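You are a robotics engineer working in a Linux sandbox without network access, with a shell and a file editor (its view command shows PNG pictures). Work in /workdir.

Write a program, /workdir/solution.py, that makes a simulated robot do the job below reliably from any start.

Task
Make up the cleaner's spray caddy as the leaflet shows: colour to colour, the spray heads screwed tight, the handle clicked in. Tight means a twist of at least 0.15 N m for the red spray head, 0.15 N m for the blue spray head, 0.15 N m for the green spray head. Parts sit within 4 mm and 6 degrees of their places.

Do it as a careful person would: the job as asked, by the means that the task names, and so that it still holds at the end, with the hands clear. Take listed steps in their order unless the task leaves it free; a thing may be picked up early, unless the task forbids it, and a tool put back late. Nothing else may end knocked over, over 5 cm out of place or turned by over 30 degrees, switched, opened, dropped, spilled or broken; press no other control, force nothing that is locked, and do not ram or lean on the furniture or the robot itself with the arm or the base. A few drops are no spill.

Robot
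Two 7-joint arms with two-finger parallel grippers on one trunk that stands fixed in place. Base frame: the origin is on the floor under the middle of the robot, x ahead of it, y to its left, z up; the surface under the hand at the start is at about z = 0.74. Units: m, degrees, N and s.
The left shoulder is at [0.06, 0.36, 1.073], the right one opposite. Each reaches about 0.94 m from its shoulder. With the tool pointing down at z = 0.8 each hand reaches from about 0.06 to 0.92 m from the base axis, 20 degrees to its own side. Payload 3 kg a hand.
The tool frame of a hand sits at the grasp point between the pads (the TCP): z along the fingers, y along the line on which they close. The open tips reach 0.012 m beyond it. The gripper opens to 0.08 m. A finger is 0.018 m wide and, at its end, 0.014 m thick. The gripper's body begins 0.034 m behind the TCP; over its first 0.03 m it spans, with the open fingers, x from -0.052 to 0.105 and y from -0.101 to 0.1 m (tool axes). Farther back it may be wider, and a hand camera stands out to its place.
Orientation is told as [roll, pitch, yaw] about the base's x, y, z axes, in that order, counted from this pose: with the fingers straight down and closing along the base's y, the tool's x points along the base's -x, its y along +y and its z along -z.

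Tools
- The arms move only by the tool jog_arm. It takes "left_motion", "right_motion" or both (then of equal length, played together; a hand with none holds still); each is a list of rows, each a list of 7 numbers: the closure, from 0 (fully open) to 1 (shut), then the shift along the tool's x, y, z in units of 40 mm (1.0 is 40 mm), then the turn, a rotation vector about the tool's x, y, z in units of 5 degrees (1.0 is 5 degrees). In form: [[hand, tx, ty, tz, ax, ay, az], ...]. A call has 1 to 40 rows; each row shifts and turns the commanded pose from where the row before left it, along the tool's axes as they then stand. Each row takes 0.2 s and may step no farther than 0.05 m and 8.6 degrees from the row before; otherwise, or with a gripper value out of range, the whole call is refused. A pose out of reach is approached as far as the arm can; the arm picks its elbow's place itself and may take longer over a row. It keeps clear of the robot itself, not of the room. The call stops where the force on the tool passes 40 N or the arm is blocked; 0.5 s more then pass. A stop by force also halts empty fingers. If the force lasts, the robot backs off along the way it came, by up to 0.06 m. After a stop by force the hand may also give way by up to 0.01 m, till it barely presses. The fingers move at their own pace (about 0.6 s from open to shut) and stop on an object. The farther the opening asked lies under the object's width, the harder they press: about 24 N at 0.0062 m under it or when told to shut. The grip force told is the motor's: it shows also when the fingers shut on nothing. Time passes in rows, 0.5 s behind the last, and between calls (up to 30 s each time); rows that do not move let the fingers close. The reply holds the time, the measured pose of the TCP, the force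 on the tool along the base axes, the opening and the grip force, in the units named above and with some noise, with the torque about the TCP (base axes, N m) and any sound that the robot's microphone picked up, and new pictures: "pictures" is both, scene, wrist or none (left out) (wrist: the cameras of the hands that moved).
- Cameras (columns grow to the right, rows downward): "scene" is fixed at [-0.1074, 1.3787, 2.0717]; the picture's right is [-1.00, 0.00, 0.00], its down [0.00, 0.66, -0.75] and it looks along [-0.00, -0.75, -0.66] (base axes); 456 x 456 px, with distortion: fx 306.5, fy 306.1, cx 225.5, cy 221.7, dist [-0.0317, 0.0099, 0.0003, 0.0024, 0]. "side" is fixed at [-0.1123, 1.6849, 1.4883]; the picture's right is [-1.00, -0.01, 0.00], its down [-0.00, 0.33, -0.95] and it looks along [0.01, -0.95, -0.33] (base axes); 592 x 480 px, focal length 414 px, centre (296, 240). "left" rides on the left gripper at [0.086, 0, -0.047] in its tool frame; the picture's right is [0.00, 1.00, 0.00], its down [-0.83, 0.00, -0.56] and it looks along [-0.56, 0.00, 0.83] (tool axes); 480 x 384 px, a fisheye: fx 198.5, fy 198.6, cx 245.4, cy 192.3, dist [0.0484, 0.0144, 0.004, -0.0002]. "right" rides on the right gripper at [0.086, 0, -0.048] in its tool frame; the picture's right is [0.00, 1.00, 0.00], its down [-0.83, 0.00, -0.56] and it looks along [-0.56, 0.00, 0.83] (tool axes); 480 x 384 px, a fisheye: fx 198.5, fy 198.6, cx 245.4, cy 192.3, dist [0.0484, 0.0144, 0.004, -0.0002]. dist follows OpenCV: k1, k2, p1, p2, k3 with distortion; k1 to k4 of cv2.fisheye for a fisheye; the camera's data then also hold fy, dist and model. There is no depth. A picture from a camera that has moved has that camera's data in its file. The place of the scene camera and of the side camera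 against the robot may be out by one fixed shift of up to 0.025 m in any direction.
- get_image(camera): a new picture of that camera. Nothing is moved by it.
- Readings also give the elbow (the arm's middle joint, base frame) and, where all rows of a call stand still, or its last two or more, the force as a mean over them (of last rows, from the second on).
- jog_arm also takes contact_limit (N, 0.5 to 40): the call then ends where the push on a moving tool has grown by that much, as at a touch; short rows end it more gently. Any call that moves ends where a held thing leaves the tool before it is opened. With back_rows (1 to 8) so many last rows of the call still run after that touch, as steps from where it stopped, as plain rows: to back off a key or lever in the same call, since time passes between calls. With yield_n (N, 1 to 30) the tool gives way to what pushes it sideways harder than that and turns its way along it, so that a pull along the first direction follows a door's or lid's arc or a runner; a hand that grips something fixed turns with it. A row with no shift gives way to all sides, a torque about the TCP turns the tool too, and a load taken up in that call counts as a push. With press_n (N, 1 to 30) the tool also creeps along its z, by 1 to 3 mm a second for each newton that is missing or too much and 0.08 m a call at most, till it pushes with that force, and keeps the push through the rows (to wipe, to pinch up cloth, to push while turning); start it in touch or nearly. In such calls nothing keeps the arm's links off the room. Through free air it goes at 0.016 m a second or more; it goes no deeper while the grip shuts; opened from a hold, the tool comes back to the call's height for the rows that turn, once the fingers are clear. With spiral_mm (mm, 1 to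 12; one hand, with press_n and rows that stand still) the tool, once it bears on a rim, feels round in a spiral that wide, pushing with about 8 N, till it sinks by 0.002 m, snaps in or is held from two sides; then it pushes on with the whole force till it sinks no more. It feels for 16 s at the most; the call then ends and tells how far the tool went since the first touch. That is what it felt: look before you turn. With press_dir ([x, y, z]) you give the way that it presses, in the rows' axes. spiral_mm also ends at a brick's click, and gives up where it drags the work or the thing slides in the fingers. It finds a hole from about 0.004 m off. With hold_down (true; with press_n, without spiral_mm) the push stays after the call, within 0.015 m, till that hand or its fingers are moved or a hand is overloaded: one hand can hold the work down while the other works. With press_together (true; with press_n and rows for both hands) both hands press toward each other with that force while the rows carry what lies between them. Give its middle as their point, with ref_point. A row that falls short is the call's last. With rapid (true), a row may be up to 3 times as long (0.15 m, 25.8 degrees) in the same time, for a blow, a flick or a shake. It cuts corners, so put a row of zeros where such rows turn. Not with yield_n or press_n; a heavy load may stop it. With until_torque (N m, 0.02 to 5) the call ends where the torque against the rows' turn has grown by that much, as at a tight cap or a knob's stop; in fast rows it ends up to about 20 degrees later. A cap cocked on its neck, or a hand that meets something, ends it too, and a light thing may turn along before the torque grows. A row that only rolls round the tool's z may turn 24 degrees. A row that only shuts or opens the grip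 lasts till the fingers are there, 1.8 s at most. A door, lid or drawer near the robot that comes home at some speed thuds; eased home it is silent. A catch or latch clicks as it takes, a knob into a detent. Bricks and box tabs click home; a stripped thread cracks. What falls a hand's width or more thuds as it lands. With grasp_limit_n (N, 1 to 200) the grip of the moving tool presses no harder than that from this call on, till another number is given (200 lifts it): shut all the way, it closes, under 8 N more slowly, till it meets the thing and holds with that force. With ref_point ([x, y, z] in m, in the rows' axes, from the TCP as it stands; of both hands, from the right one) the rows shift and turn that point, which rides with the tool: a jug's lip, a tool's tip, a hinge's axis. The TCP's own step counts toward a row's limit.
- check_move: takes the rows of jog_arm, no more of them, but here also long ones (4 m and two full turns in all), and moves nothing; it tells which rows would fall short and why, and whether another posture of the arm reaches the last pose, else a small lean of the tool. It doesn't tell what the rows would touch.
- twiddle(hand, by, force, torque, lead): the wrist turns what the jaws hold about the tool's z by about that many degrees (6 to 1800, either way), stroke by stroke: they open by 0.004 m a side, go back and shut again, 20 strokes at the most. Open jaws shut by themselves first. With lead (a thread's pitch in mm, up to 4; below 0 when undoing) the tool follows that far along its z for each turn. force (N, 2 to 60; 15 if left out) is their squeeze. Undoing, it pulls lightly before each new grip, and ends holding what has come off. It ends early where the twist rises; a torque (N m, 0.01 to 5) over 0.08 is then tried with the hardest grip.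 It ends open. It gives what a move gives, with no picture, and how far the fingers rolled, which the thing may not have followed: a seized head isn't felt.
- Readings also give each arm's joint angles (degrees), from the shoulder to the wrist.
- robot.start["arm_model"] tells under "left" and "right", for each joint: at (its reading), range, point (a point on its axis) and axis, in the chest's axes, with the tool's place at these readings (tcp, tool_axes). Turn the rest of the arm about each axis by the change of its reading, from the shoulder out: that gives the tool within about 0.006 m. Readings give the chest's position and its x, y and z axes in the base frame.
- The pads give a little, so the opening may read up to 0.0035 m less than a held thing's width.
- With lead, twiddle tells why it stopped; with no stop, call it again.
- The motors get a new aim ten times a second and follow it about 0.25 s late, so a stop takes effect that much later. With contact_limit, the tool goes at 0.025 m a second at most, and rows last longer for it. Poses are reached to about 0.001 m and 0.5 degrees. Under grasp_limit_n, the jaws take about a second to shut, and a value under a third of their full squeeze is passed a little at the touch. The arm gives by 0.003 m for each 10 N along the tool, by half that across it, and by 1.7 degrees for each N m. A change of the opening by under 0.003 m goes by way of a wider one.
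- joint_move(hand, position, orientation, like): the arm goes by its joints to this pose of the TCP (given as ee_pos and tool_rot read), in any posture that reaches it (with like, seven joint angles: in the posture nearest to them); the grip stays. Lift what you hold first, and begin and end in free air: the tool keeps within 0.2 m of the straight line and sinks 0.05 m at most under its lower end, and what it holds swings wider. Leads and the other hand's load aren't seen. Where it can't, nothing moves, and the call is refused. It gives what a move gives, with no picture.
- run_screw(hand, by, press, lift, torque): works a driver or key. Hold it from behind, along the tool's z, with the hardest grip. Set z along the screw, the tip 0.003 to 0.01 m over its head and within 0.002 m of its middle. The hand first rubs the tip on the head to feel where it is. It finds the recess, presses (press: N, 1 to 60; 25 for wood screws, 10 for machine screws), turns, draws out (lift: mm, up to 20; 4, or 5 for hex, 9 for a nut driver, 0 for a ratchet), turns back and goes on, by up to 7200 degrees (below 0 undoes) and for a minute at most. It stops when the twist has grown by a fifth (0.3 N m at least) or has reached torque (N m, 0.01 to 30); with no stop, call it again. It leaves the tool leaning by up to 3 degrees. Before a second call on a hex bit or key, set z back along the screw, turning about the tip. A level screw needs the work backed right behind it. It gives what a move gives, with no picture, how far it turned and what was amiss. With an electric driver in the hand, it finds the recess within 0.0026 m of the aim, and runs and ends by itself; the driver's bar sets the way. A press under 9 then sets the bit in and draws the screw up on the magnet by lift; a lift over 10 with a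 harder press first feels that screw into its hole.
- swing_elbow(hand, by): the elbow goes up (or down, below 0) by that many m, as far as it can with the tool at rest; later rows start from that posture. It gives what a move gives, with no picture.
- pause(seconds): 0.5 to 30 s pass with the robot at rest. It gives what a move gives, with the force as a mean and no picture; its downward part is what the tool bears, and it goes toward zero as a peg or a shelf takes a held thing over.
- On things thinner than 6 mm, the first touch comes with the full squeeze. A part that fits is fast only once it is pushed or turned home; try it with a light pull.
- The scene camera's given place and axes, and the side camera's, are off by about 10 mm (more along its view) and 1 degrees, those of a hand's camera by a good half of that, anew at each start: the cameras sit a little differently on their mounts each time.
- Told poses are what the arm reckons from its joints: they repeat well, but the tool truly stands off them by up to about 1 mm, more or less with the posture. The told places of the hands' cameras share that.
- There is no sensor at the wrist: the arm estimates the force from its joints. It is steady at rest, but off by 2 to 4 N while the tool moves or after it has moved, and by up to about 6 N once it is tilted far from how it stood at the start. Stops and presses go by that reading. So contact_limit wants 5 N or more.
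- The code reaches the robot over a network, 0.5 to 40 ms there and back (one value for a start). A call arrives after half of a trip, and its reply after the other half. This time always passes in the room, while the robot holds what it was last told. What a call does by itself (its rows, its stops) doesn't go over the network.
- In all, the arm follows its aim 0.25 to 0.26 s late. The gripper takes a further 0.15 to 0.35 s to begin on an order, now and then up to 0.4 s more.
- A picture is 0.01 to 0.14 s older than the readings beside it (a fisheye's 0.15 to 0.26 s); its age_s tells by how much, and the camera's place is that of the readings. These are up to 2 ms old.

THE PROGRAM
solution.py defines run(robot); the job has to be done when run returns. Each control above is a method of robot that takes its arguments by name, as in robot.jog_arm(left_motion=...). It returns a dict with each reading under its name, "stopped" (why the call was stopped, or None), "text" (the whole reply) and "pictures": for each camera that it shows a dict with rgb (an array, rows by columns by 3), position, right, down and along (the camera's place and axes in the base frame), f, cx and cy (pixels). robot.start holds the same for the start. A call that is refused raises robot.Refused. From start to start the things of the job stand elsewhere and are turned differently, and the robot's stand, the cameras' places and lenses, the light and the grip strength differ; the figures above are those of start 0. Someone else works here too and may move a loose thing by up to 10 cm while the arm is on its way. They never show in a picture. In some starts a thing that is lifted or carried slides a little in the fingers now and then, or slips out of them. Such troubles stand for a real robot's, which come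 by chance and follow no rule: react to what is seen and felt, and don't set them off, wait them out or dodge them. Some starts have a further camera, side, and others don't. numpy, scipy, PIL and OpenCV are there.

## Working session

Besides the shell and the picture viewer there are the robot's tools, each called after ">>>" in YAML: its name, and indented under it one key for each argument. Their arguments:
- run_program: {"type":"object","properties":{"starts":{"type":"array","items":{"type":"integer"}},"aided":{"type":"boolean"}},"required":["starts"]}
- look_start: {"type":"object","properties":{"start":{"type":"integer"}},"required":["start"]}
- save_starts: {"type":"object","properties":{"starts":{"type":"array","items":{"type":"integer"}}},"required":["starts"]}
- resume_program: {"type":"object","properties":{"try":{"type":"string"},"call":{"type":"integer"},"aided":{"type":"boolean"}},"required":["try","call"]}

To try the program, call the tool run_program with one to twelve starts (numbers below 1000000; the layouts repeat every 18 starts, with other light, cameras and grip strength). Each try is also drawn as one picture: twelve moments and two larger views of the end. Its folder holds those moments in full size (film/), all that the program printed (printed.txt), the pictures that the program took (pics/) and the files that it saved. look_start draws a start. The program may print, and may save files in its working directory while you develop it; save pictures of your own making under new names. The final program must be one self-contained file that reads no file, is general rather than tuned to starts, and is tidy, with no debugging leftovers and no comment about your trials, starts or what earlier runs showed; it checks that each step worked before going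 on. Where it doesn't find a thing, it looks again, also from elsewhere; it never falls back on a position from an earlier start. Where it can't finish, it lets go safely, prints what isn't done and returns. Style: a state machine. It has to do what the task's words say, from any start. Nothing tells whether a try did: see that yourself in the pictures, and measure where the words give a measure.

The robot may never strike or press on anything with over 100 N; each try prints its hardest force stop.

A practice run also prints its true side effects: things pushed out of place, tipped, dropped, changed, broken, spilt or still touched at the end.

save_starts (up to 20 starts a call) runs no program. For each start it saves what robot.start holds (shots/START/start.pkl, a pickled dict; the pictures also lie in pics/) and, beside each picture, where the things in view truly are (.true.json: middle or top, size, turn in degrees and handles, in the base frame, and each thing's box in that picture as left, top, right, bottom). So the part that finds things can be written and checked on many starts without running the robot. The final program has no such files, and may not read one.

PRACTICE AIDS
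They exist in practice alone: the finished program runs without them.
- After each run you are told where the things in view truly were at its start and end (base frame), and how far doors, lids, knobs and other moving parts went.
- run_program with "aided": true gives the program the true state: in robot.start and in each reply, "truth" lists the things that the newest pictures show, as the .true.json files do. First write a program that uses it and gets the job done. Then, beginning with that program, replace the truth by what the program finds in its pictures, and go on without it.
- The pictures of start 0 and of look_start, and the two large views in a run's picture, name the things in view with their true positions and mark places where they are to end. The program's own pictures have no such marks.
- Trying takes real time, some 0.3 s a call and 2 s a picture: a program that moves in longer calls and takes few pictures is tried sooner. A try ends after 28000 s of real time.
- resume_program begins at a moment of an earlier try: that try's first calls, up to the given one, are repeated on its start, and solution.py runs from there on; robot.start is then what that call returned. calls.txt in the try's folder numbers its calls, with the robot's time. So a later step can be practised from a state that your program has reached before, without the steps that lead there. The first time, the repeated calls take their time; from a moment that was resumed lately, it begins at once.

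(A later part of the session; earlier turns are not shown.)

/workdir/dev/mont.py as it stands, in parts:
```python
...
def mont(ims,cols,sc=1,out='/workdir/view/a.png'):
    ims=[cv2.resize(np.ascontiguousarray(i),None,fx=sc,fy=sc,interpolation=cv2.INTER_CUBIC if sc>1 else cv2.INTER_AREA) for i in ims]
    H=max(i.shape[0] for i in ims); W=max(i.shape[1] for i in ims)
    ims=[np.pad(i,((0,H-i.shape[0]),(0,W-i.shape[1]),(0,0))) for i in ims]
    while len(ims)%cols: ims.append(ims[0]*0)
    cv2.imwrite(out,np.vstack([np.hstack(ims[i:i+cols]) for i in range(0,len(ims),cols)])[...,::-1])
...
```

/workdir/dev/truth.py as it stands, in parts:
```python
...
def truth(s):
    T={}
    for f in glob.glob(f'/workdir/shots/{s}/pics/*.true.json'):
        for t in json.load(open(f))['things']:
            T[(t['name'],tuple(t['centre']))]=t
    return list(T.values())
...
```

```bash
cd /workdir; grep -vE "TRUTH (pre|lifted)|^regrip" runs/011*/printed.txt | sed 's/the force on the tool changed.*//; s/the commanded pose is now.*//' | cut -c1-250 | head -62
```

```text
grip l 149.8 [0.7405, 0.3417, 0.7893] [-0.1, 0.2, -23.8] dev [-0.4  0.9  0.3] [-0.   0.2  0.2] F [-0.3, 0.6, 1.1] Mz 0.09 w 0.0237 23.8 []
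above l 160.3 [0.6058, -0.0721, 0.9559] [-0.1, -0.1, 89.8] dev [-1.2  0.9  0.9] [ 0.1 -0.1 -0.2] F [0.5, -0.4, -0.2] Mz -0.12 w 0.0237 24.2 []
   TRUTH above blue spray head [0.606, -0.056, 0.936] 180.0 0 [0.907, 0.965]
down l 164.1 [0.6064, -0.0723, 0.93] [-0.1, -0.1, 89.8] dev [-0.6  0.7 30. ] [ 0.1 -0.1 -0.2] F [-0.3, 0.4, -0.6] Mz -0.06 w 0.0237 24.0 ["stopped in row 16 (left hand): 
   TRUTH down blue spray head [0.607, -0.056, 0.91] 180.0 0 [0.881, 0.939]
spiral l 181.2 [0.6035, -0.0751, 0.928] [-0.3, 0.0, 90.0] dev [-2.9 -2.8 -2. ] [-0.1 -0.2  0.2] F [-1.4, -2.0, 2.6] Mz -0.03 w 0.0237 24.1 ['the left tool went since the first touch: [-0.0029, -0.0027, -0.0019]']
   TRUTH down blue spray head [0.604, -0.059, 0.908] 180.0 0 [0.879, 0.937]
{'name': 'spray caddy', 'centre': [0.597, -0.112, 0.761], 'size': [0.31, 0.15, 0.042], 'yaw': 167.0, 'tilt': 0, 'foot_top_z': [0.74, 0.782]}
turn 179 l 191.4 [0.6035, -0.0745, 0.9255] [-0.1, 0.4, -89.9] dev [0. 0. 0.] [0. 0. 0.] F [-0.9, 1.9, -1.7] Mz 0.03 w 0.0237 24.0 []
   TRUTH free blue spray head [0.606, -0.086, 0.9] 0.0 0 [0.871, 0.929]
turn 359 l 212.0 [0.6035, -0.0749, 0.9253] [0.0, 0.1, -90.1] dev [0. 0. 0.] [0. 0. 0.] F [0.6, 0.8, -1.4] Mz -0.15 w 0.0235 24.2 []
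   TRUTH free blue spray head [0.606, -0.059, 0.898] 180.0 0 [0.869, 0.927]
turn 539 l 232.1 [0.6035, -0.0755, 0.9257] [0.1, 0.0, -89.7] dev [0. 0. 0.] [0. 0. 0.] F [-0.6, 1.2, -3.0] Mz -0.19 w 0.0235 24.5 []
   TRUTH free blue spray head [0.606, -0.086, 0.897] 0.0 0 [0.868, 0.926]
turn 719 l 252.7 [0.6041, -0.0752, 0.9257] [-0.4, 0.2, -90.1] dev [0. 0. 0.] [0. 0. 0.] F [-0.4, 1.4, -2.6] Mz -0.08 w 0.0235 24.5 []
   TRUTH free blue spray head [0.606, -0.059, 0.895] 180.0 0 [0.866, 0.924]
turn 899 l 272.9 [0.6032, -0.0757, 0.926] [0.2, -0.2, -90.0] dev [0. 0. 0.] [0. 0. 0.] F [-0.3, 0.1, -1.7] Mz -0.04 w 0.0232 23.7 []
   TRUTH free blue spray head [0.606, -0.086, 0.894] 0.0 0 [0.865, 0.923]
turn 914 l 284.1 [0.604, -0.0745, 0.926] [0.0, 0.2, 74.7] dev [0. 0. 0.] [0. 0. 0.] F [-1.1, -0.1, -0.4] Mz -0.06 w 0.0235 24.1 ['stopped in row 6 (left hand): the torque grew by the amount asked; 
   TRUTH free blue spray head [0.602, -0.085, 0.894] -14.0 0 [0.865, 0.923]
{'name': 'spray caddy', 'centre': [0.597, -0.112, 0.761], 'size': [0.31, 0.15, 0.042], 'yaw': 167.0, 'tilt': 0, 'foot_top_z': [0.74, 0.782]}
grip l 298.7 [0.8048, 0.1878, 0.7879] [0.0, 0.0, -10.8] dev [-1.2  0.1 -1.1] [0.  0.  0.2] F [0.5, 0.0, -0.7] Mz -0.1 w 0.0237 24.2 []
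above l 306.8 [0.4981, -0.0482, 0.9545] [-0.2, 0.1, -19.7] dev [ 0.1 -1.2 -0.5] [-0.2  0.2  0.3] F [0.3, 0.5, -0.2] Mz -0.17 w 0.0237 24.3 []
   TRUTH above red spray head [0.513, -0.053, 0.936] 70.0 0 [0.907, 0.965]
down l 310.5 [0.4981, -0.0487, 0.9285] [-0.2, 0.1, -19.7] dev [ 0.1 -1.7 28.5] [-0.2  0.2  0.3] F [-0.3, 0.5, 0.8] Mz -0.11 w 0.0237 24.2 ["stopped in row 16 (left hand): 
   TRUTH down red spray head [0.513, -0.054, 0.91] 70.0 0 [0.881, 0.939]
spiral l 327.6 [0.5004, -0.0476, 0.9266] [0.0, 0.4, -19.7] dev [ 2.3  1.1 -1.9] [ 0.3  0.2 -0. ] F [-1.6, 1.5, 3.8] Mz -0.14 w 0.0237 23.9 ['the left tool went since the first touch: [0.0021, 0.001, -0.0019]']
   TRUTH down red spray head [0.515, -0.053, 0.908] 70.0 1 [0.878, 0.937]
{'name': 'spray caddy', 'centre': [0.597, -0.112, 0.761], 'size': [0.31, 0.15, 0.042], 'yaw': 167.0, 'tilt': 0, 'foot_top_z': [0.74, 0.782]}
turn 180 l 333.4 [0.5002, -0.0499, 0.9267] [0.0, -0.4, 160.2] dev [0. 0. 0.] [0. 0. 0.] F [-3.6, -0.2, 8.0] Mz 0.01 w 0.0237 24.0 []
   TRUTH free red spray head [0.483, -0.046, 0.894] -94.0 6 [0.861, 0.927]
turn 360 l 350.1 [0.5006, -0.0465, 0.9226] [0.3, 0.4, 159.7] dev [0. 0. 0.] [0. 0. 0.] F [-2.1, -1.6, 3.3] Mz 0.04 w 0.0235 23.7 []
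   TRUTH free red spray head [0.51, -0.052, 0.894] 70.0 0 [0.865, 0.923]
turn 540 l 366.0 [0.5004, -0.0475, 0.921] [0.1, -0.4, 160.2] dev [0. 0. 0.] [0. 0. 0.] F [-2.7, 2.3, 6.5] Mz 0.02 w 0.0235 24.1 []
   TRUTH free red spray head [0.483, -0.041, 0.894] -109.0 6 [0.861, 0.926]
turn 720 l 382.2 [0.5006, -0.0473, 0.918] [-0.2, 0.5, 159.8] dev [0. 0. 0.] [0. 0. 0.] F [-1.0, -1.2, 4.1] Mz -0.16 w 0.0237 24.2 []
   TRUTH free red spray head [0.51, -0.052, 0.894] 71.0 0 [0.865, 0.923]
turn 900 l 398.3 [0.4995, -0.0476, 0.9165] [0.1, -0.7, 160.0] dev [0. 0. 0.] [0. 0. 0.] F [-2.0, 0.8, 4.5] Mz 0.06 w 0.0237 23.3 []
   TRUTH free red spray head [0.486, -0.042, 0.894] -110.0 0 [0.865, 0.923]
turn 1080 l 414.3 [0.5004, -0.0479, 0.9147] [0.1, 0.1, 160.2] dev [0. 0. 0.] [0. 0. 0.] F [-3.7, -2.2, 6.4] Mz 0.04 w 0.0237 24.1 []
   TRUTH free red spray head [0.511, -0.051, 0.894] 70.0 0 [0.865, 0.923]
{'name': 'spray caddy', 'centre': [0.597, -0.112, 0.761], 'size': [0.31, 0.15, 0.042], 'yaw': 167.0, 'tilt': 0, 'foot_top_z': [0.74, 0.782]}
grip r 435.7 [0.6442, -0.3596, 0.8777] [-0.3, -0.2, 0.0] dev [-0.8  0.4 -0.3] [-0.3 -0.2 -0. ] F [-0.4, 0.2, -0.8] Mz 0.03 w 0.0177 23.9 []
above r 443.6 [0.5925, -0.1344, 0.9346] [1.0, -0.6, -12.6] dev [ 0.7  0.  11.6] [ 0.8 -0.8  0.4] F [-6.3, -6.5, 24.6] Mz 0.1 w 0.0177 24.2 []
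   TRUTH above black carrying handle [0.594, -0.134, 0.874] -13.0 1 [0.801, 0.947]
insert r 444.7 [0.5942, -0.1348, 0.9346] [1.3, -0.6, -12.6] dev [ 2.4 -0.4 59.6] [ 1.1 -0.9  0.4] F [-0.8, -3.0, 2.2] Mz 0.12 w 0.0177 23.9 ["stopped in row 3 (right hand): 
   TRUTH in black carrying handle [0.596, -0.134, 0.874] -13.0 2 [0.801, 0.947]
spiral r 461.6 [0.5942, -0.1358, 0.9345] [1.8, -0.4, -12.7] dev [ 0.  -1.  -0.1] [ 0.5  0.1 -0.1] F [-1.0, -0.5, 4.1] Mz 0.02 w 0.0177 23.5 ['the right tool went since the first touch: [0.0, -0.0009, -0.0004]']
push r 463.0 [0.5946, -0.1363, 0.9344] [1.9, -0.5, -12.0] dev [ 0.4 -0.5 66.4] [ 0.1 -0.1  0.7] F [-1.0, -2.0, 1.9] Mz 0.0 w 0.0177 24.4 ["stopped in row 4 (right hand): 
   TRUTH in black carrying handle [0.596, -0.135, 0.874] -12.0 2 [0.801, 0.946]
push r 464.9 [0.5942, -0.1366, 0.9343] [2.1, -0.6, -12.0] dev [-0.4 -0.3 66.3] [ 0.2 -0.1  0. ] F [-0.7, -2.2, 3.3] Mz 0.04 w 0.0177 24.1 ["stopped in row 7 (right hand): 
   TRUTH in black carrying handle [0.596, -0.135, 0.874] -12.0 2 [0.801, 0.946]
push r 467.2 [0.595, -0.1369, 0.9339] [2.0, -0.4, -11.9] dev [ 0.8 -0.3 65.9] [-0.1  0.2  0.1] F [0.1, -1.6, 1.7] Mz 0.03 w 0.0177 24.0 ["stopped in row 9 (right hand): 
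   TRUTH in black carrying handle [0.597, -0.135, 0.873] -12.0 2 [0.801, 0.946]
   TRUTH done black carrying handle [0.595, -0.204, 0.802] -8.0 80 [0.78, 0.823]
grip r 476.0 [0.7989, -0.36, 0.8428] [-0.5, -0.1, -0.1] dev [-1.1  0.   0.8] [-0.5 -0.1 -0.1] F [0.0, -1.3, -0.1] Mz 0.09 w 0.011 24.0 []
above r 485.5 [0.4851, -0.1446, 0.8857] [-0.5, -0.1, -12.9] dev [-1.6  0.4 -1.3] [-0.5  0.   0.1] F [-0.2, 0.7, 0.3] Mz 0.07 w 0.011 23.8 []
   TRUTH above small yellow squeegee [0.487, -0.145, 0.844] -13.0 1 [0.788, 0.9]
insert r 488.3 [0.486, -0.1444, 0.8611] [-0.1, 0.0, -12.9] dev [-0.7  0.6 22.1] [-0.1  0.   0.1] F [-0.9, -1.0, 2.4] Mz 0.1 w 0.011 24.2 ["stopped in row 11 (right hand): 
   TRUTH in small yellow squeegee [0.487, -0.145, 0.819] -13.0 1 [0.763, 0.876]
   TRUTH done small yellow squeegee [0.487, -0.145, 0.802] -13.0 0 [0.746, 0.858]
grip r 497.9 [0.7873, -0.2757, 0.8661] [-0.2, 0.1, -0.3] dev [-0.7 -0.7  0.1] [-0.2  0.1 -0.3] F [0.3, -0.6, -0.7] Mz 0.02 w 0.0244 23.3 []
```

```bash
cd /workdir
cd dev; python3 -c "
import pickle; from mont import mont
mont([pickle.load(open(f'../shots/{s}/start.pkl','rb'))['pictures'][h]['rgb'][::-1,::-1] for s in range(18) for h in ('left','right')],6,.6)"
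```

```text
(no output)
```

View /workdir/view/a.png

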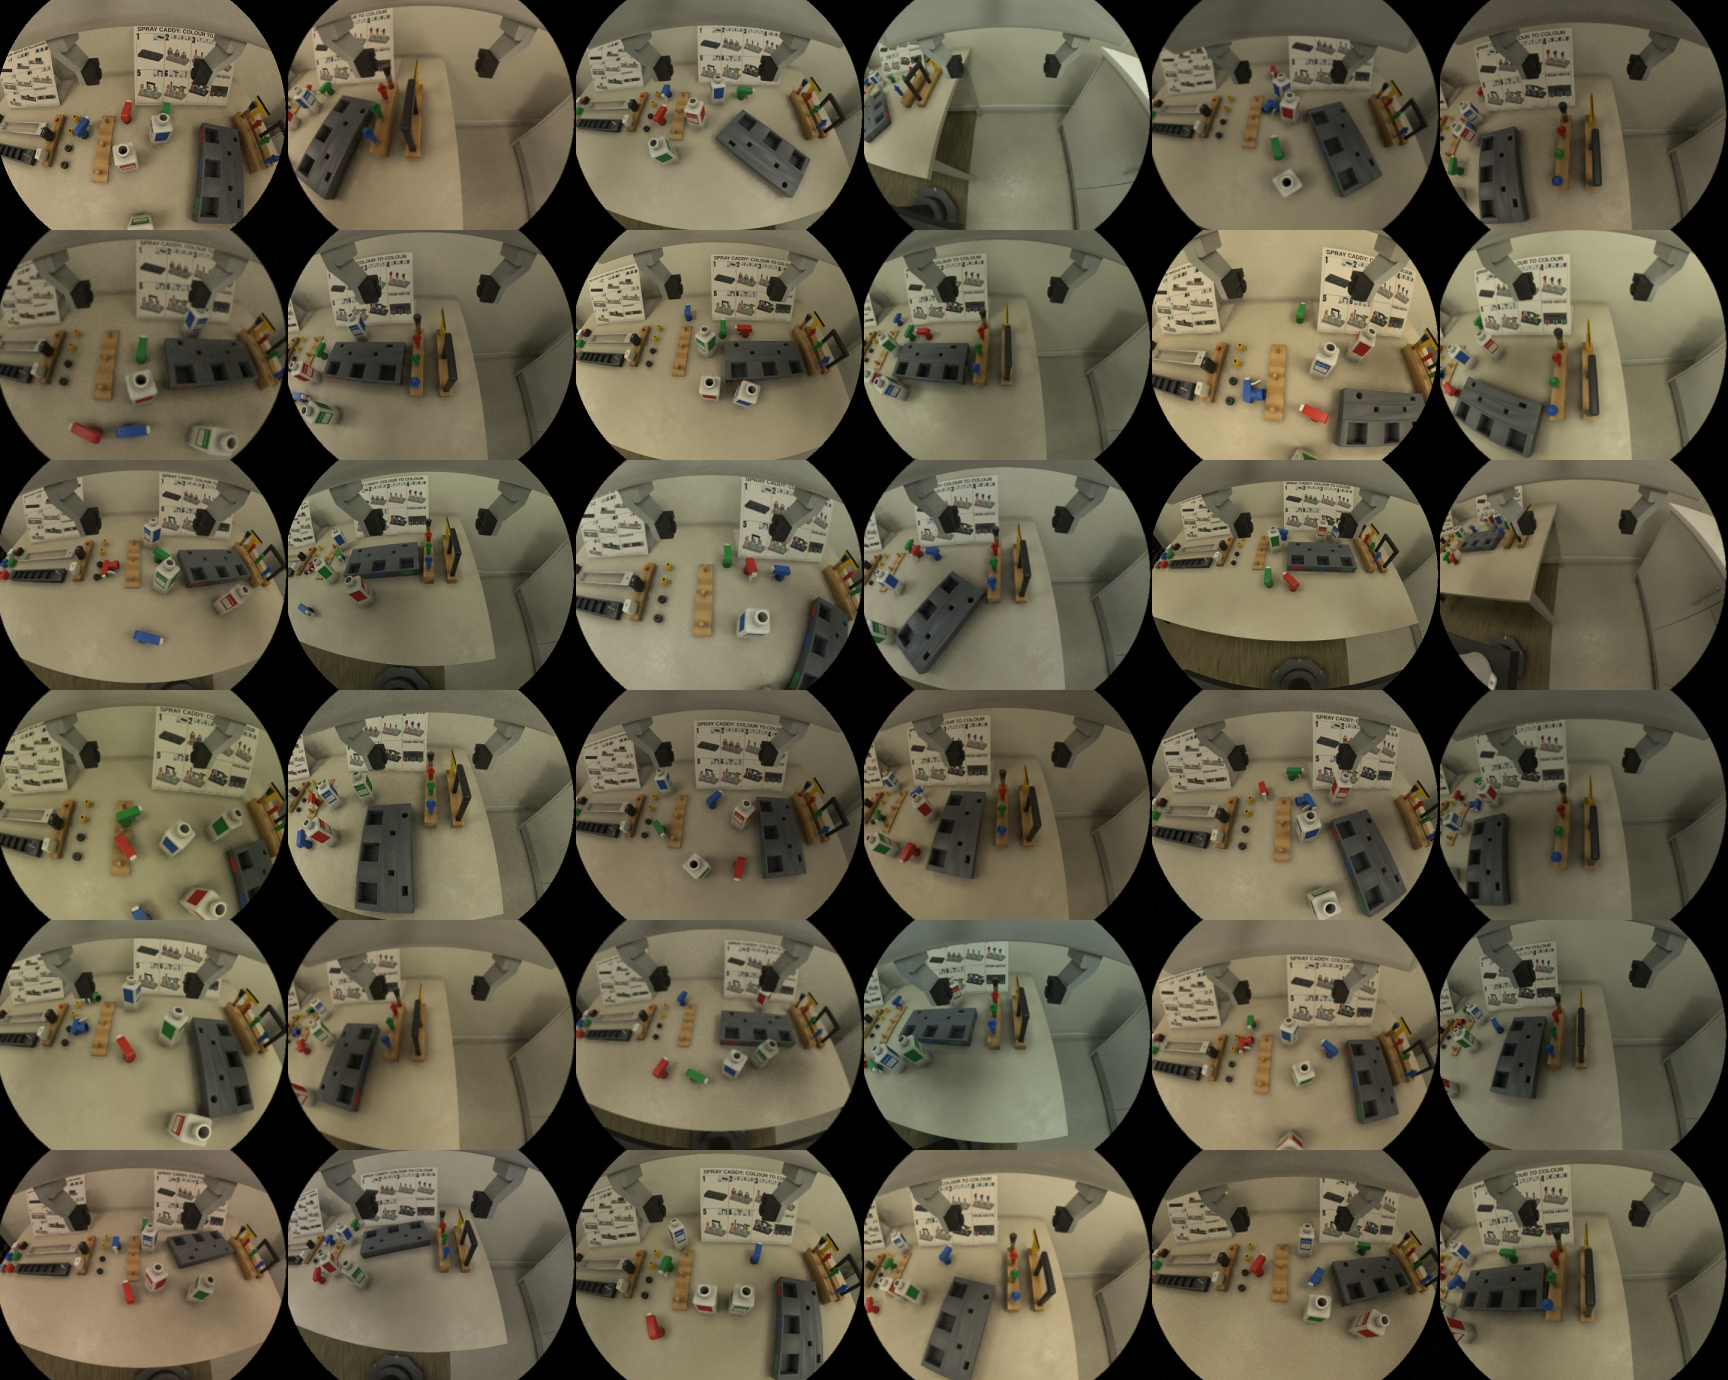

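```bash
mkdir -p /workdir/dev/src; cd /workdir/dev/src
cat > 00_base.py <<'E'
"""Make up the spray caddy as its leaflet shows.

Bottles, refills, spray heads, handle, squeegee and brush go in, in the leaflet's order. Every
thing is found by fitting its shape to the pictures of the hand cameras, and every grasp and way
is checked against what stands around. The state machine is the class Job at the end.

Poses are 4 x 4 matrices in the base frame. Lengths are in m (shapes in mm), angles in degrees.
"""
import itertools
from collections import Counter, namedtuple
from enum import Enum, auto
from functools import lru_cache

import cv2
import numpy as np
from scipy import ndimage
from scipy.spatial import ConvexHull, cKDTree
from scipy.spatial.transform import Rotation

MM = 0.001
TABLE = 0.74
X, Y, Z = np.eye(3)


class Trouble(Exception):
    """A step did not work; the state machine looks again and decides how to go on."""


# ---------------------------------------------------------------------------------- geometry

def unit(vectors):
    return vectors / (np.linalg.norm(vectors, axis=-1, keepdims=True) + 1e-12)


def across(vector, axis):
    """The unit vector nearest to `vector` that stands square to `axis`."""
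    return unit(vector - (vector @ axis) * axis)


def wrap(angle, about=0.0):
    return about + (angle - about + 180) % 360 - 180


def shift(offset):
    pose = np.eye(4)
    pose[:3, 3] = offset
    return pose


def turn(rotation, point=(0, 0, 0)):
    """A turn by a rotation vector about a point."""
    pose = np.eye(4)
    pose[:3, :3] = cv2.Rodrigues(np.radians(rotation))[0]
    pose[:3, 3] = point - pose[:3, :3] @ point
    return pose


def rotation_of(pose):
    return Rotation.from_matrix(pose[:3, :3]).as_rotvec(degrees=True)


def inverse(pose):
    result = np.eye(4)
    result[:3, :3] = pose[:3, :3].T
    result[:3, 3] = -pose[:3, 3] @ pose[:3, :3]
    return result


def carry(pose, points):
    """Points given in a pose's frame, in the frame that the pose is given in."""
    return points @ pose[:3, :3].T + pose[:3, 3]


def angle_between(a, b):
    return np.degrees(np.arccos(np.clip(a @ b, -1, 1)))


def swing(a, b):
    """The shortest rotation vector that takes direction a to direction b."""
    return unit(np.cross(a, b)) * angle_between(a, b)


def heading(vector):
    return np.degrees(np.arctan2(vector[1], vector[0]))


def apart(a, b):
    """Distance and angle between two poses."""
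    return np.linalg.norm(a[:3, 3] - b[:3, 3]), np.linalg.norm(rotation_of(inverse(a) @ b))


FINGERS_DOWN = turn(180 * Y)


def tool_pose(position, yaw=0.0, pitch=0.0):
    return shift(position) @ turn(yaw * Z) @ turn(pitch * Y) @ FINGERS_DOWN


E
cat > 10_shapes.py <<'E'
# ------------------------------------------------------------------------------------ shapes

def box(xs, ys, zs):
    return np.array(list(itertools.product(xs, ys, zs)), float)


def ring(radius, z, x=0, y=0):
    angles = np.radians(np.arange(0, 360, 15))
    return np.c_[x + radius * np.cos(angles), y + radius * np.sin(angles), np.full(24, z)]


def lathe(*rings):
    return np.vstack([ring(radius, z) for radius, z in rings])


def prism(half_width, *profile):
    return np.array([(x, y, z) for x, z in profile for y in (-half_width, half_width)], float)


def oblong(x, y, z, half_x, half_y):
    return np.array([(x + i * half_x, y + j * half_y, z)
                     for i, j in ((1, 1), (-1, 1), (-1, -1), (1, -1))], float)


def rounded_square(half, radius, z):
    return np.vstack([ring(radius, z, x, y)[::2]
                      for x, y, _ in oblong(0, 0, z, half - radius, half - radius)])


def beads(a, b, spacing):
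    count = max(1, round(np.linalg.norm(b - a) / spacing))
    return a + np.outer((np.arange(count) + 0.5) / count, b - a)


class Solid:
    """A convex piece of one paint (None: a paint that is not looked for)."""

    def __init__(self, paint, corners, spacing=2.5):
        hull = ConvexHull(corners * MM)
        self.paint = paint
        self.corners = hull.points[hull.vertices]
        self.planes = np.unique(hull.equations.round(6), axis=0)
        edges = []
        for i, neighbours in enumerate(hull.neighbors):
            for j in neighbours[neighbours > i]:
                faces = hull.equations[[i, j], :3]
                if faces[0] @ faces[1] < 0.9999:
                    a, b = hull.points[np.intersect1d(hull.simplices[i], hull.simplices[j])]
                    edges += [(point, unit(b - a), *faces) for point in beads(a, b, spacing * MM)]
        self.edges = np.array(edges)  # point, direction and the normals of the two faces
        triangles = hull.points[hull.simplices]
        sides = triangles[:, 1:] - triangles[:, :1]
        areas = np.linalg.norm(np.cross(sides[:, 0], sides[:, 1]), axis=1)
        random = np.random.default_rng(0)
        chosen = random.choice(len(areas), int(hull.area / (1.6 * spacing * MM) ** 2) + 1,
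                               p=areas / areas.sum())
        self.skin = np.einsum("ni,nij->nj", random.dirichlet([1, 1, 1], len(chosen)),
                              triangles[chosen])
        self.normals = hull.equations[chosen, :3]

    def distance(self, points):
        """How far points lie outside (a lower bound; below zero inside)."""
        return (points @ self.planes[:, :3].T + self.planes[:, 3]).max(axis=-1)

    def hit(self, origin, rays):
        """How far along each ray the solid begins; infinite where the ray misses it."""
        slope = rays @ self.planes[:, :3].T + 1e-12
        reach = -(self.planes[:, :3] @ origin + self.planes[:, 3]) / slope
        enter = np.where(slope < 0, reach, 0).max(axis=1)
        leave = np.where(slope > 0, reach, np.inf).min(axis=1)
        return np.where(enter < leave, enter, np.inf)

    def outline(self, eye):
        """Points of the outline as seen from `eye`, and the way out of the solid at each."""
        sight = eye - self.edges[:, 0]
        facing = np.einsum("nij,nj->ni", self.edges[:, 2:], sight) > 0
        on = facing[:, 0] != facing[:, 1]
        edges = self.edges[on]
        outward = unit(np.cross(edges[:, 1], sight[on]))
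        sign = np.sign((outward * (edges[:, 2] + edges[:, 3])).sum(axis=1, keepdims=True))
        return edges[:, 0], outward * sign


class Patch:
    """A flat mark on a surface: a label or the mouth of a hole. Corners run anticlockwise."""

    def __init__(self, paint, corners, spacing=3.0):
        self.paint = paint
        self.corners = corners * MM
        self.normal = unit(np.cross(corners[1] - corners[0], corners[2] - corners[1]))
        self.edges = np.array([(point, unit(b - a))
                               for a, b in zip(self.corners, np.roll(self.corners, -1, axis=0))
                               for point in beads(a, b, spacing * MM)])

    def covers(self, points):
        outward = np.cross(self.edges[:, 1], self.normal)
        inside = (points @ outward.T < (self.edges[:, 0] * outward).sum(axis=1)).all(axis=1)
        return inside & (np.abs((points - self.corners[0]) @ self.normal) < MM)

    def outline(self, eye):
        sight = unit(eye - self.edges[:, 0])
        on = sight @ self.normal > 0.25
        return self.edges[on, 0], unit(np.cross(self.edges[on, 1], sight[on]))


class Shape:
    """Solids and patches in a frame whose origin is the middle of the foot, z up.

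    `rests` are the turns from upright in which the thing can lie, `period` the turn about z
    after which it looks the same (0: any), `key` the paint by which it is first spotted.
    """

    def __init__(self, key, solids, patches=(), rests=(), period=360):
        self.key, self.solids, self.patches, self.period = key, solids, list(patches), period
        self.corners = np.vstack([solid.corners for solid in solids])
        self.middle = (self.corners.min(axis=0) + self.corners.max(axis=0)) / 2
        self.radius = np.linalg.norm(self.corners - self.middle, axis=1).max()
        self.height = self.corners[:, 2].max()
        skin = np.vstack([solid.skin for solid in solids])
        normals = np.vstack([solid.normals for solid in solids])
        paints = np.array([solid.paint for solid in solids for _ in solid.skin], object)
        for patch in patches:
            paints[patch.covers(skin)] = patch.paint
        outside = self.distance(skin + 0.5 * MM * normals) > 0
        self.skin, self.normals, self.paints = skin[outside], normals[outside], paints[outside]
        cloud = np.vstack([self.corners, *[solid.edges[:, 0] for solid in solids], self.skin])
        self.cloud = cloud[np.unique(np.round(cloud / (4 * MM)), axis=0, return_index=True)[1]]
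        self.rests = [self.resting(turn(rotation)) for rotation in (0 * Z, *rests)]

    def resting(self, turned):
        """The turned shape with its middle over the origin and its lowest point at z = 0."""
        x, y, _ = carry(turned, self.middle)
        return shift([-x, -y, -carry(turned, self.corners)[:, 2].min()]) @ turned

    def distance(self, points):
        return np.min([solid.distance(points) for solid in self.solids], axis=0)


def bottle_shape(colour):
    body = np.vstack([rounded_square(*level)
                      for level in ((23, 5, 0), (26, 6, 4), (26, 6, 108), (20, 6, 114))])
    label = np.array([(26, -18.5, 48.5), (26, 18.5, 48.5), (26, 18.5, 104), (26, -18.5, 104)])
    labels = [Patch(colour, carry(turn(angle * Z), label)) for angle in (0, 90, 180, 270)]
    return Shape(colour, [Solid("pale", body), Solid(None, lathe((13.4, 114), (13.4, 133)))],
                 labels + [Patch("hole", ring(9.5, 133))], rests=[90 * X], period=90)


def refill_shape(colour):
    return Shape(colour, [Solid(None, lathe((3, 0), (3, 60))),
                          Solid(colour, lathe((5, 60), (7.3, 62.5), (8.3, 67), (8.3, 100))),
                          Solid(colour, lathe((12.7, 100), (12.7, 102))),
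                          Solid(colour, lathe((5.7, 102), (5.7, 116)))],
                 rests=[84.5 * X], period=0)


def head_shape(colour):
    body = prism(12.3, (-22.5, 41), (-18, 35.5), (17, 35.5), (42, 43), (42, 58), (-13, 58),
                 (-18, 55))
    return Shape(colour, [Solid(colour, lathe((16.7, 0), (16.7, 16))),
                          Solid(colour, lathe((12.5, 16), (12.5, 36))),
                          Solid(colour, body),
                          Solid("pale", box((42, 51), (-8, 8), (43, 57))),
                          Solid("pale", prism(6, (25, 38), (34, 40), (41, 9), (36, 8), (28, 24)))],
                 rests=[97 * X, -97 * X, 180 * X])


POCKETS = {"red": (-110, -41.5), "blue": (0, -41.5), "green": (110, -41.5)}
HANDLE_SITE, SQUEEGEE_SITE, BRUSH_SITE = (0, 22.9), (100, 56.8), (-110.8, 56.8)
CADDY = Shape(
    "grey", [Solid("grey", box((-155, 155), (-75, 75), (0, 42)), spacing=5)],
    [Patch("hole", oblong(x, y, 42, 26.9, 26.9), spacing=5) for x, y in POCKETS.values()]
    + [Patch("hole", oblong(x, HANDLE_SITE[1], 42, 7.4, 7.4)) for x in (-55, 55)]
    + [Patch("hole", oblong(*SQUEEGEE_SITE, 42, 12, 6.6)), Patch("hole", ring(9.4, 42, *BRUSH_SITE))])
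HANDLE = Shape(
    "black", [Solid("black", box((x - 7, x + 7), (-7, 7), (0, 124))) for x in (-55, 55)]
    + [Solid("black", np.vstack([box((-64, 64), (-9, 9), (126, 140)),
                                 box((-60, 60), (-6, 6), (123.5, 144))]))],
    rests=[89 * X], period=180)
SQUEEGEE = Shape(
    "yellow", [Solid("yellow", box((-11, 11), (-5.5, 5.5), (0, 90))),
               Solid("yellow", box((-50, 50), (-5.7, 5.7), (90, 103))),
               Solid("black", box((-50, 50), (-1.5, 1.5), (103, 112)))],
    rests=[90 * X], period=180)
BRUSH = Shape(
    "black", [Solid("brown", lathe((8, 0), (8, 85))), Solid(None, lathe((9, 85), (9, 101))),
              Solid("black", lathe((8.7, 101), (13, 124), (10, 130)))],
    rests=[88 * X], period=0)


def leaflet_shape():
    """The leaning sheet: pale, with a grey drawing of the caddy in each of its eight panels."""
    lean = turn(-60 * Y)
    drawings = [Patch("grey", carry(lean, oblong(x, y, 0, 9, 32)))
                for x in (45, 172) for y in (-154, -51, 51, 154)]
    return Shape("grey", [Solid("pale", carry(lean, box((0, 303), (-210, 210), (-4, 0))), spacing=6)],
                 drawings)


@lru_cache(maxsize=None)
def hand_solids(opening):
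    """The hand in its tool frame, for an opening in whole mm. The four finger pieces come first."""
    half = opening / 2
    finger = [box((-9, 9), (half, half + 14), (-7, 12)),
              np.vstack([box((-9, 9), (half + 5, half + 14), (-7,)),
                         box((-10.5, 10.5), (half + 9, half + 26), (-26, -36))])]
    body = np.vstack([box((-17, 17), (-101, 101), (-34,)), box((-25, 25), (-103, 103), (-55, -112)),
                      box((-32, 32), (-45, 45), (-80, -112))])
    camera = prism(14, (76, -62), (97, -46), (110, -70), (90, -85), (30, -100), (30, -90))
    pieces = [piece * (1, side, 1) for piece in finger for side in (1, -1)]
    pieces += [body, camera, box((-53, -25), (-17, 17), (-46, -84)),
               lathe((50, -108), (50, -270))[::3]]
    return [Solid(None, piece, spacing=8) for piece in pieces]


E
cat > 40_arm.py <<'E'
# -------------------------------------------------------------------------------------- arms

FULL_OPENING = 0.08
UPPER_ARM, FOREARM, WRIST_OFFSET, HAND_LENGTH = 0.3266, 0.3928, 0.088, 0.207
LONGEST_STRETCH = 0.712
WIDEST_ROLL = 152
SETTLE_ROWS = 4

Posture = namedtuple("Posture", "stretch roll elbow wrist")


class Arm:
    """One arm with its gripper and camera. `aim` is the pose that the motors were last told."""

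    def __init__(self, robot, side, readings):
        self.robot, self.side, self.readings = robot, side, readings
        self.outward = 1 if side == "left" else -1
        self.shoulder = np.add(readings["chest position"], readings["arm_model"][side]["point"][0])
        self.parking = tool_pose([0.36, 0.52 * self.outward, 1.1])
        self.mount = np.eye(4)  # the camera's true pose in the frame of its told pose
        self.aim = self.pose
        self.closure = float(np.clip(1 - self.opening / FULL_OPENING, 0, 1))
        self.settled = True

    def reading(self, name):
        return self.readings[f"{self.side}_{name}"]

    @property
    def pose(self):
        roll, pitch, yaw = self.reading("tool_rot")
        return tool_pose(self.reading("ee_pos"), yaw, pitch) @ turn(-roll * X)

    @property
    def opening(self):
        return self.reading("gripper_width")

    def posture(self, pose):
        """The arm at a tool pose with its elbow up; roll counts from the last joint's middle."""
        axis = pose[:3, 2]
        flange = pose[:3, 3] - HAND_LENGTH * axis
        offset = across(unit((flange - self.shoulder) * (1, 1, 0)), axis)
        for _ in range(3):
            wrist = flange - WRIST_OFFSET * offset
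            stretch = np.linalg.norm(wrist - self.shoulder)
            along = (wrist - self.shoulder) / stretch
            out = (UPPER_ARM ** 2 - FOREARM ** 2 + stretch ** 2) / (2 * stretch)
            up = np.sqrt(max(UPPER_ARM ** 2 - out ** 2, 0))
            elbow = self.shoulder + out * along + up * across(Z, along)
            forearm = unit(wrist - elbow)
            offset = across(forearm - 0.215 * across(Z, forearm) + 0.3 * offset, axis)
        roll = np.degrees(np.arctan2(np.cross(offset, pose[:3, 0]) @ axis, -offset @ pose[:3, 0]))
        return Posture(stretch, wrap(roll + 45 * self.outward), elbow, wrist)

    def reaches(self, pose):
        posture = self.posture(pose)
        return 0.25 < posture.stretch < LONGEST_STRETCH and abs(posture.roll) < WIDEST_ROLL

    def coordinates(self, pose):
        """Position, lean and yaw; going straight in these keeps the last joint within range."""
        lean = swing(-Z, pose[:3, 2])
        about = heading(pose[:3, 3] - self.shoulder) + self.posture(pose).roll - 45 * self.outward
        return np.r_[pose[:3, 3], lean, wrap(heading(-(turn(-lean) @ pose)[:3, 0]), about)]

    def line(self, start, goal, step=0.045):
        """The poses, one a row, that lead from start to goal."""
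        a, b = self.coordinates(start), self.coordinates(goal)
        if apart(start, goal)[1] < 20:
            b[6] = wrap(b[6], a[6])
        count = int(max(np.linalg.norm((b - a)[:3]) / step, np.linalg.norm((b - a)[3:]) / 8.4)) + 1
        while True:
            poses = [shift(c[:3]) @ turn(c[3:6]) @ turn(c[6] * Z) @ FINGERS_DOWN
                     for c in np.linspace(a, b, count + 1)]
            if all(apart(p, q)[1] < 8.5 for p, q in zip(poses, poses[1:])):
                return poses[1:]
            count += 1

    def rows(self, poses):
        steps = [inverse(a) @ b for a, b in zip([self.aim, *poses], poses)]
        return [np.r_[self.closure, step[:3, 3] / 0.04, rotation_of(step) / 5].round(7).tolist()
                for step in steps]

    def call(self, control, **arguments):
        try:
            reply = getattr(self.robot, control)(**arguments)
        except self.robot.Refused as refusal:
            raise Trouble(f"{control} was refused: {refusal}") from refusal
        self.readings.update(reply)
        return reply

    def jog(self, poses, **limits):
        """Go through the poses. Returns why the arm stopped short, or None."""
        self.settled = False
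        for first in range(0, len(poses), 40):
            some = poses[first:first + 40]
            reply = self.call("jog_arm", **{f"{self.side}_motion": self.rows(some)}, **limits)
            if reply["stopped"] or "approached as far as" in reply["text"]:
                self.aim = self.pose
                return reply["stopped"] or "a pose was out of reach"
            self.aim = some[-1]
        return None

    def follow(self, poses, settle=False):
        """Go through the poses in free air."""
        stopped = self.jog(poses + poses[-1:] * (SETTLE_ROWS if settle else 0))
        distance, angle = apart(self.pose, poses[-1])
        if distance > 2.5 * MM or angle > 1.2:
            self.aim = self.pose
        if distance > 6 * MM or angle > 3:
            raise Trouble(f"the {self.side} arm did not get there: {stopped or 'it was held back'}")
        self.settled = settle

    def move(self, goal, step=0.045, settle=False):
        self.follow(self.line(self.aim, goal, step), settle)

    def nudge(self, change):
        """Change the tool's pose by a little, counted from where it truly stands."""
        self.move(change @ self.aim, step=0.01, settle=True)

    def push(self, offset, force):
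        """Go straight and slowly until the tool meets this force. Returns whether it did."""
        start = self.aim
        stopped = self.jog(self.line(start, shift(offset) @ start, 3 * MM), contact_limit=force)
        if stopped and "row's line" in stopped:
            way = unit(offset)
            self.aim = shift(way * (way @ (self.pose - start)[:3, 3])) @ start
        return bool(stopped)

    def set_opening(self, opening):
        closure = float(np.clip(1 - opening / FULL_OPENING, 0, 1))
        if abs(closure - self.closure) > 0.01:
            self.closure = closure
            self.jog([self.aim] * 2)

    def accepts(self, *goals):
        """Whether the robot's own check finds the way through these poses within reach."""
        poses = []
        for start, goal in zip([self.aim, *goals], goals):
            poses += self.line(start, goal)[::-1][::5][::-1]
        try:
            reply = self.robot.check_move(**{f"{self.side}_motion": self.rows(poses)})
        except self.robot.Refused:
            return False
        return "fall short" not in reply["text"]

    def look(self):
        if not self.settled:
            self.call("pause", seconds=0.5)
            self.settled = True
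        return View(self.robot.get_image(camera=self.side)["pictures"][self.side], self)


E
cd ..; cat > rec.py <<'E'

# ---- dev recorder
import pickle as _pk, time as _time, traceback as _tb
class Recorder:
    def __init__(s,robot):
        s.r=robot; s.Refused=robot.Refused; s.start=robot.start; s.log=[('start',{},s.pack(robot.start))]; s.truth={}; s.note(robot.start); s.clock=0
    def note(s,r):
        s.fresh={t['name']:t for t in r.get('truth') or []}; s.truth.update(s.fresh); s.clock=r.get('clock',getattr(s,'clock',0))
    def pack(s,r):
        r=dict(r); r['pictures']={c:{**p,'rgb':cv2.imencode('.png',p['rgb'])[1]} for c,p in (r.get('pictures') or {}).items() if c in('left','right')}; return r
    def __getattr__(s,name):
        def f(**k):
            try: r=getattr(s.r,name)(**k)
            except s.r.Refused as e: s.log.append((name,k,{'refused':str(e)})); raise
            s.log.append((name,k,s.pack(r))); s.note(r); return r
        return f
    def save(s): _pk.dump(s.log,open('log.pkl','wb'))
E
cat > c1.py <<'E'
class View:
    def __init__(s,p,a): pass
def run(robot):
    robot=Recorder(robot); rd=dict(robot.start); arms=[Arm(robot,s,rd) for s in('left','right')]
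    C=np.array(robot.truth['spray caddy']['centre'])
    try:
      arms[1].move(arms[1].parking)
      for a in arms:
        for x,y,z,yaw,pitch in ((.48,.30,1.04,0,15),(.62,.35,1.04,-30,15),(.77,.33,1.03,0,5),(.74,.12,1.03,0,5),(.60,.10,1.04,-60,15),(.45,.05,1.04,0,15)):
            a.move(tool_pose([x,y*a.outward,z],yaw*a.outward,pitch),settle=True); a.look()
        az=heading(C-a.shoulder)
        for yaw,pitch,d in ((60,0,.25),(-30,-15,.25),(-90,20,.24),(-160,0,.25)):
            T=tool_pose([0,0,0],az+yaw*a.outward,pitch); al=T[:3,:3]@[-.45,0,.893]
            p=C+[0,0,.02]-al*d-T[:3,:3]@[.086,0,-.047]; p[2]=max(p[2],.94); T[:3,3]=p
            while not a.posture(T).stretch<.69: T[:3,3]-=.01*unit((T[:3,3]-a.shoulder)*(1,1,0))
            a.move(T,settle=True); a.look()
        p=a.pose; a.call('pause',seconds=.5); print(np.round(apart(p,a.pose),4),end=' ')
        a.move(shift([0,0,.1])@a.aim); a.move(a.parking)
    except Trouble as e: print(e)
    robot.save()
E
cat src/00_base.py src/10_shapes.py src/40_arm.py rec.py c1.py > ../solution.py; cd ..; time python3 -c "
import solution as s,pickle,numpy as np
d=pickle.load(open('shots/0/start.pkl','rb'))
for h in('left','right'):
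    a=s.Arm(None,h,d); print(a.posture(a.pose),d[h+'_joint angles'],d[h+'_elbow'])
for sh in (s.CADDY,s.HANDLE,s.BRUSH,s.SQUEEGEE,s.bottle_shape('red'),s.head_shape('red'),s.refill_shape('red'),s.leaflet_shape()): print(len(sh.cloud),len(sh.skin),[len(x.planes) for x in sh.solids])
"
```

```text
Posture(stretch=np.float64(0.5828253327781779), roll=np.float64(66.15313985852285), elbow=array([0.21416286, 0.30021048, 1.35461621]), wrist=array([0.57172951, 0.16185585, 1.2692    ])) [18.6, 15.8, 2.9, 98.9, -0.9, 65.3, 21.8] [0.2151, 0.3031, 1.354]
Posture(stretch=np.float64(0.450494793247697), roll=np.float64(-41.10396078085347), elbow=array([ 0.13288929, -0.36493607,  1.3913029 ]), wrist=array([ 0.48513191, -0.38827468,  1.21904645])) [-4.3, -1.7, 0.4, 129.8, 0.0, 51.8, -3.9] [0.1329, -0.365, 1.391]
2195 2057 [6]
1255 1448 [6, 6, 14]
596 488 [26, 26, 50]
565 804 [6, 6, 6]
1447 1759 [50, 26]
687 752 [26, 26, 9, 6, 7]
381 293 [26, 74, 26, 26]
3006 2825 [6]
real	0m0.652s
user	0m0.644s
sys	0m0.086s
```

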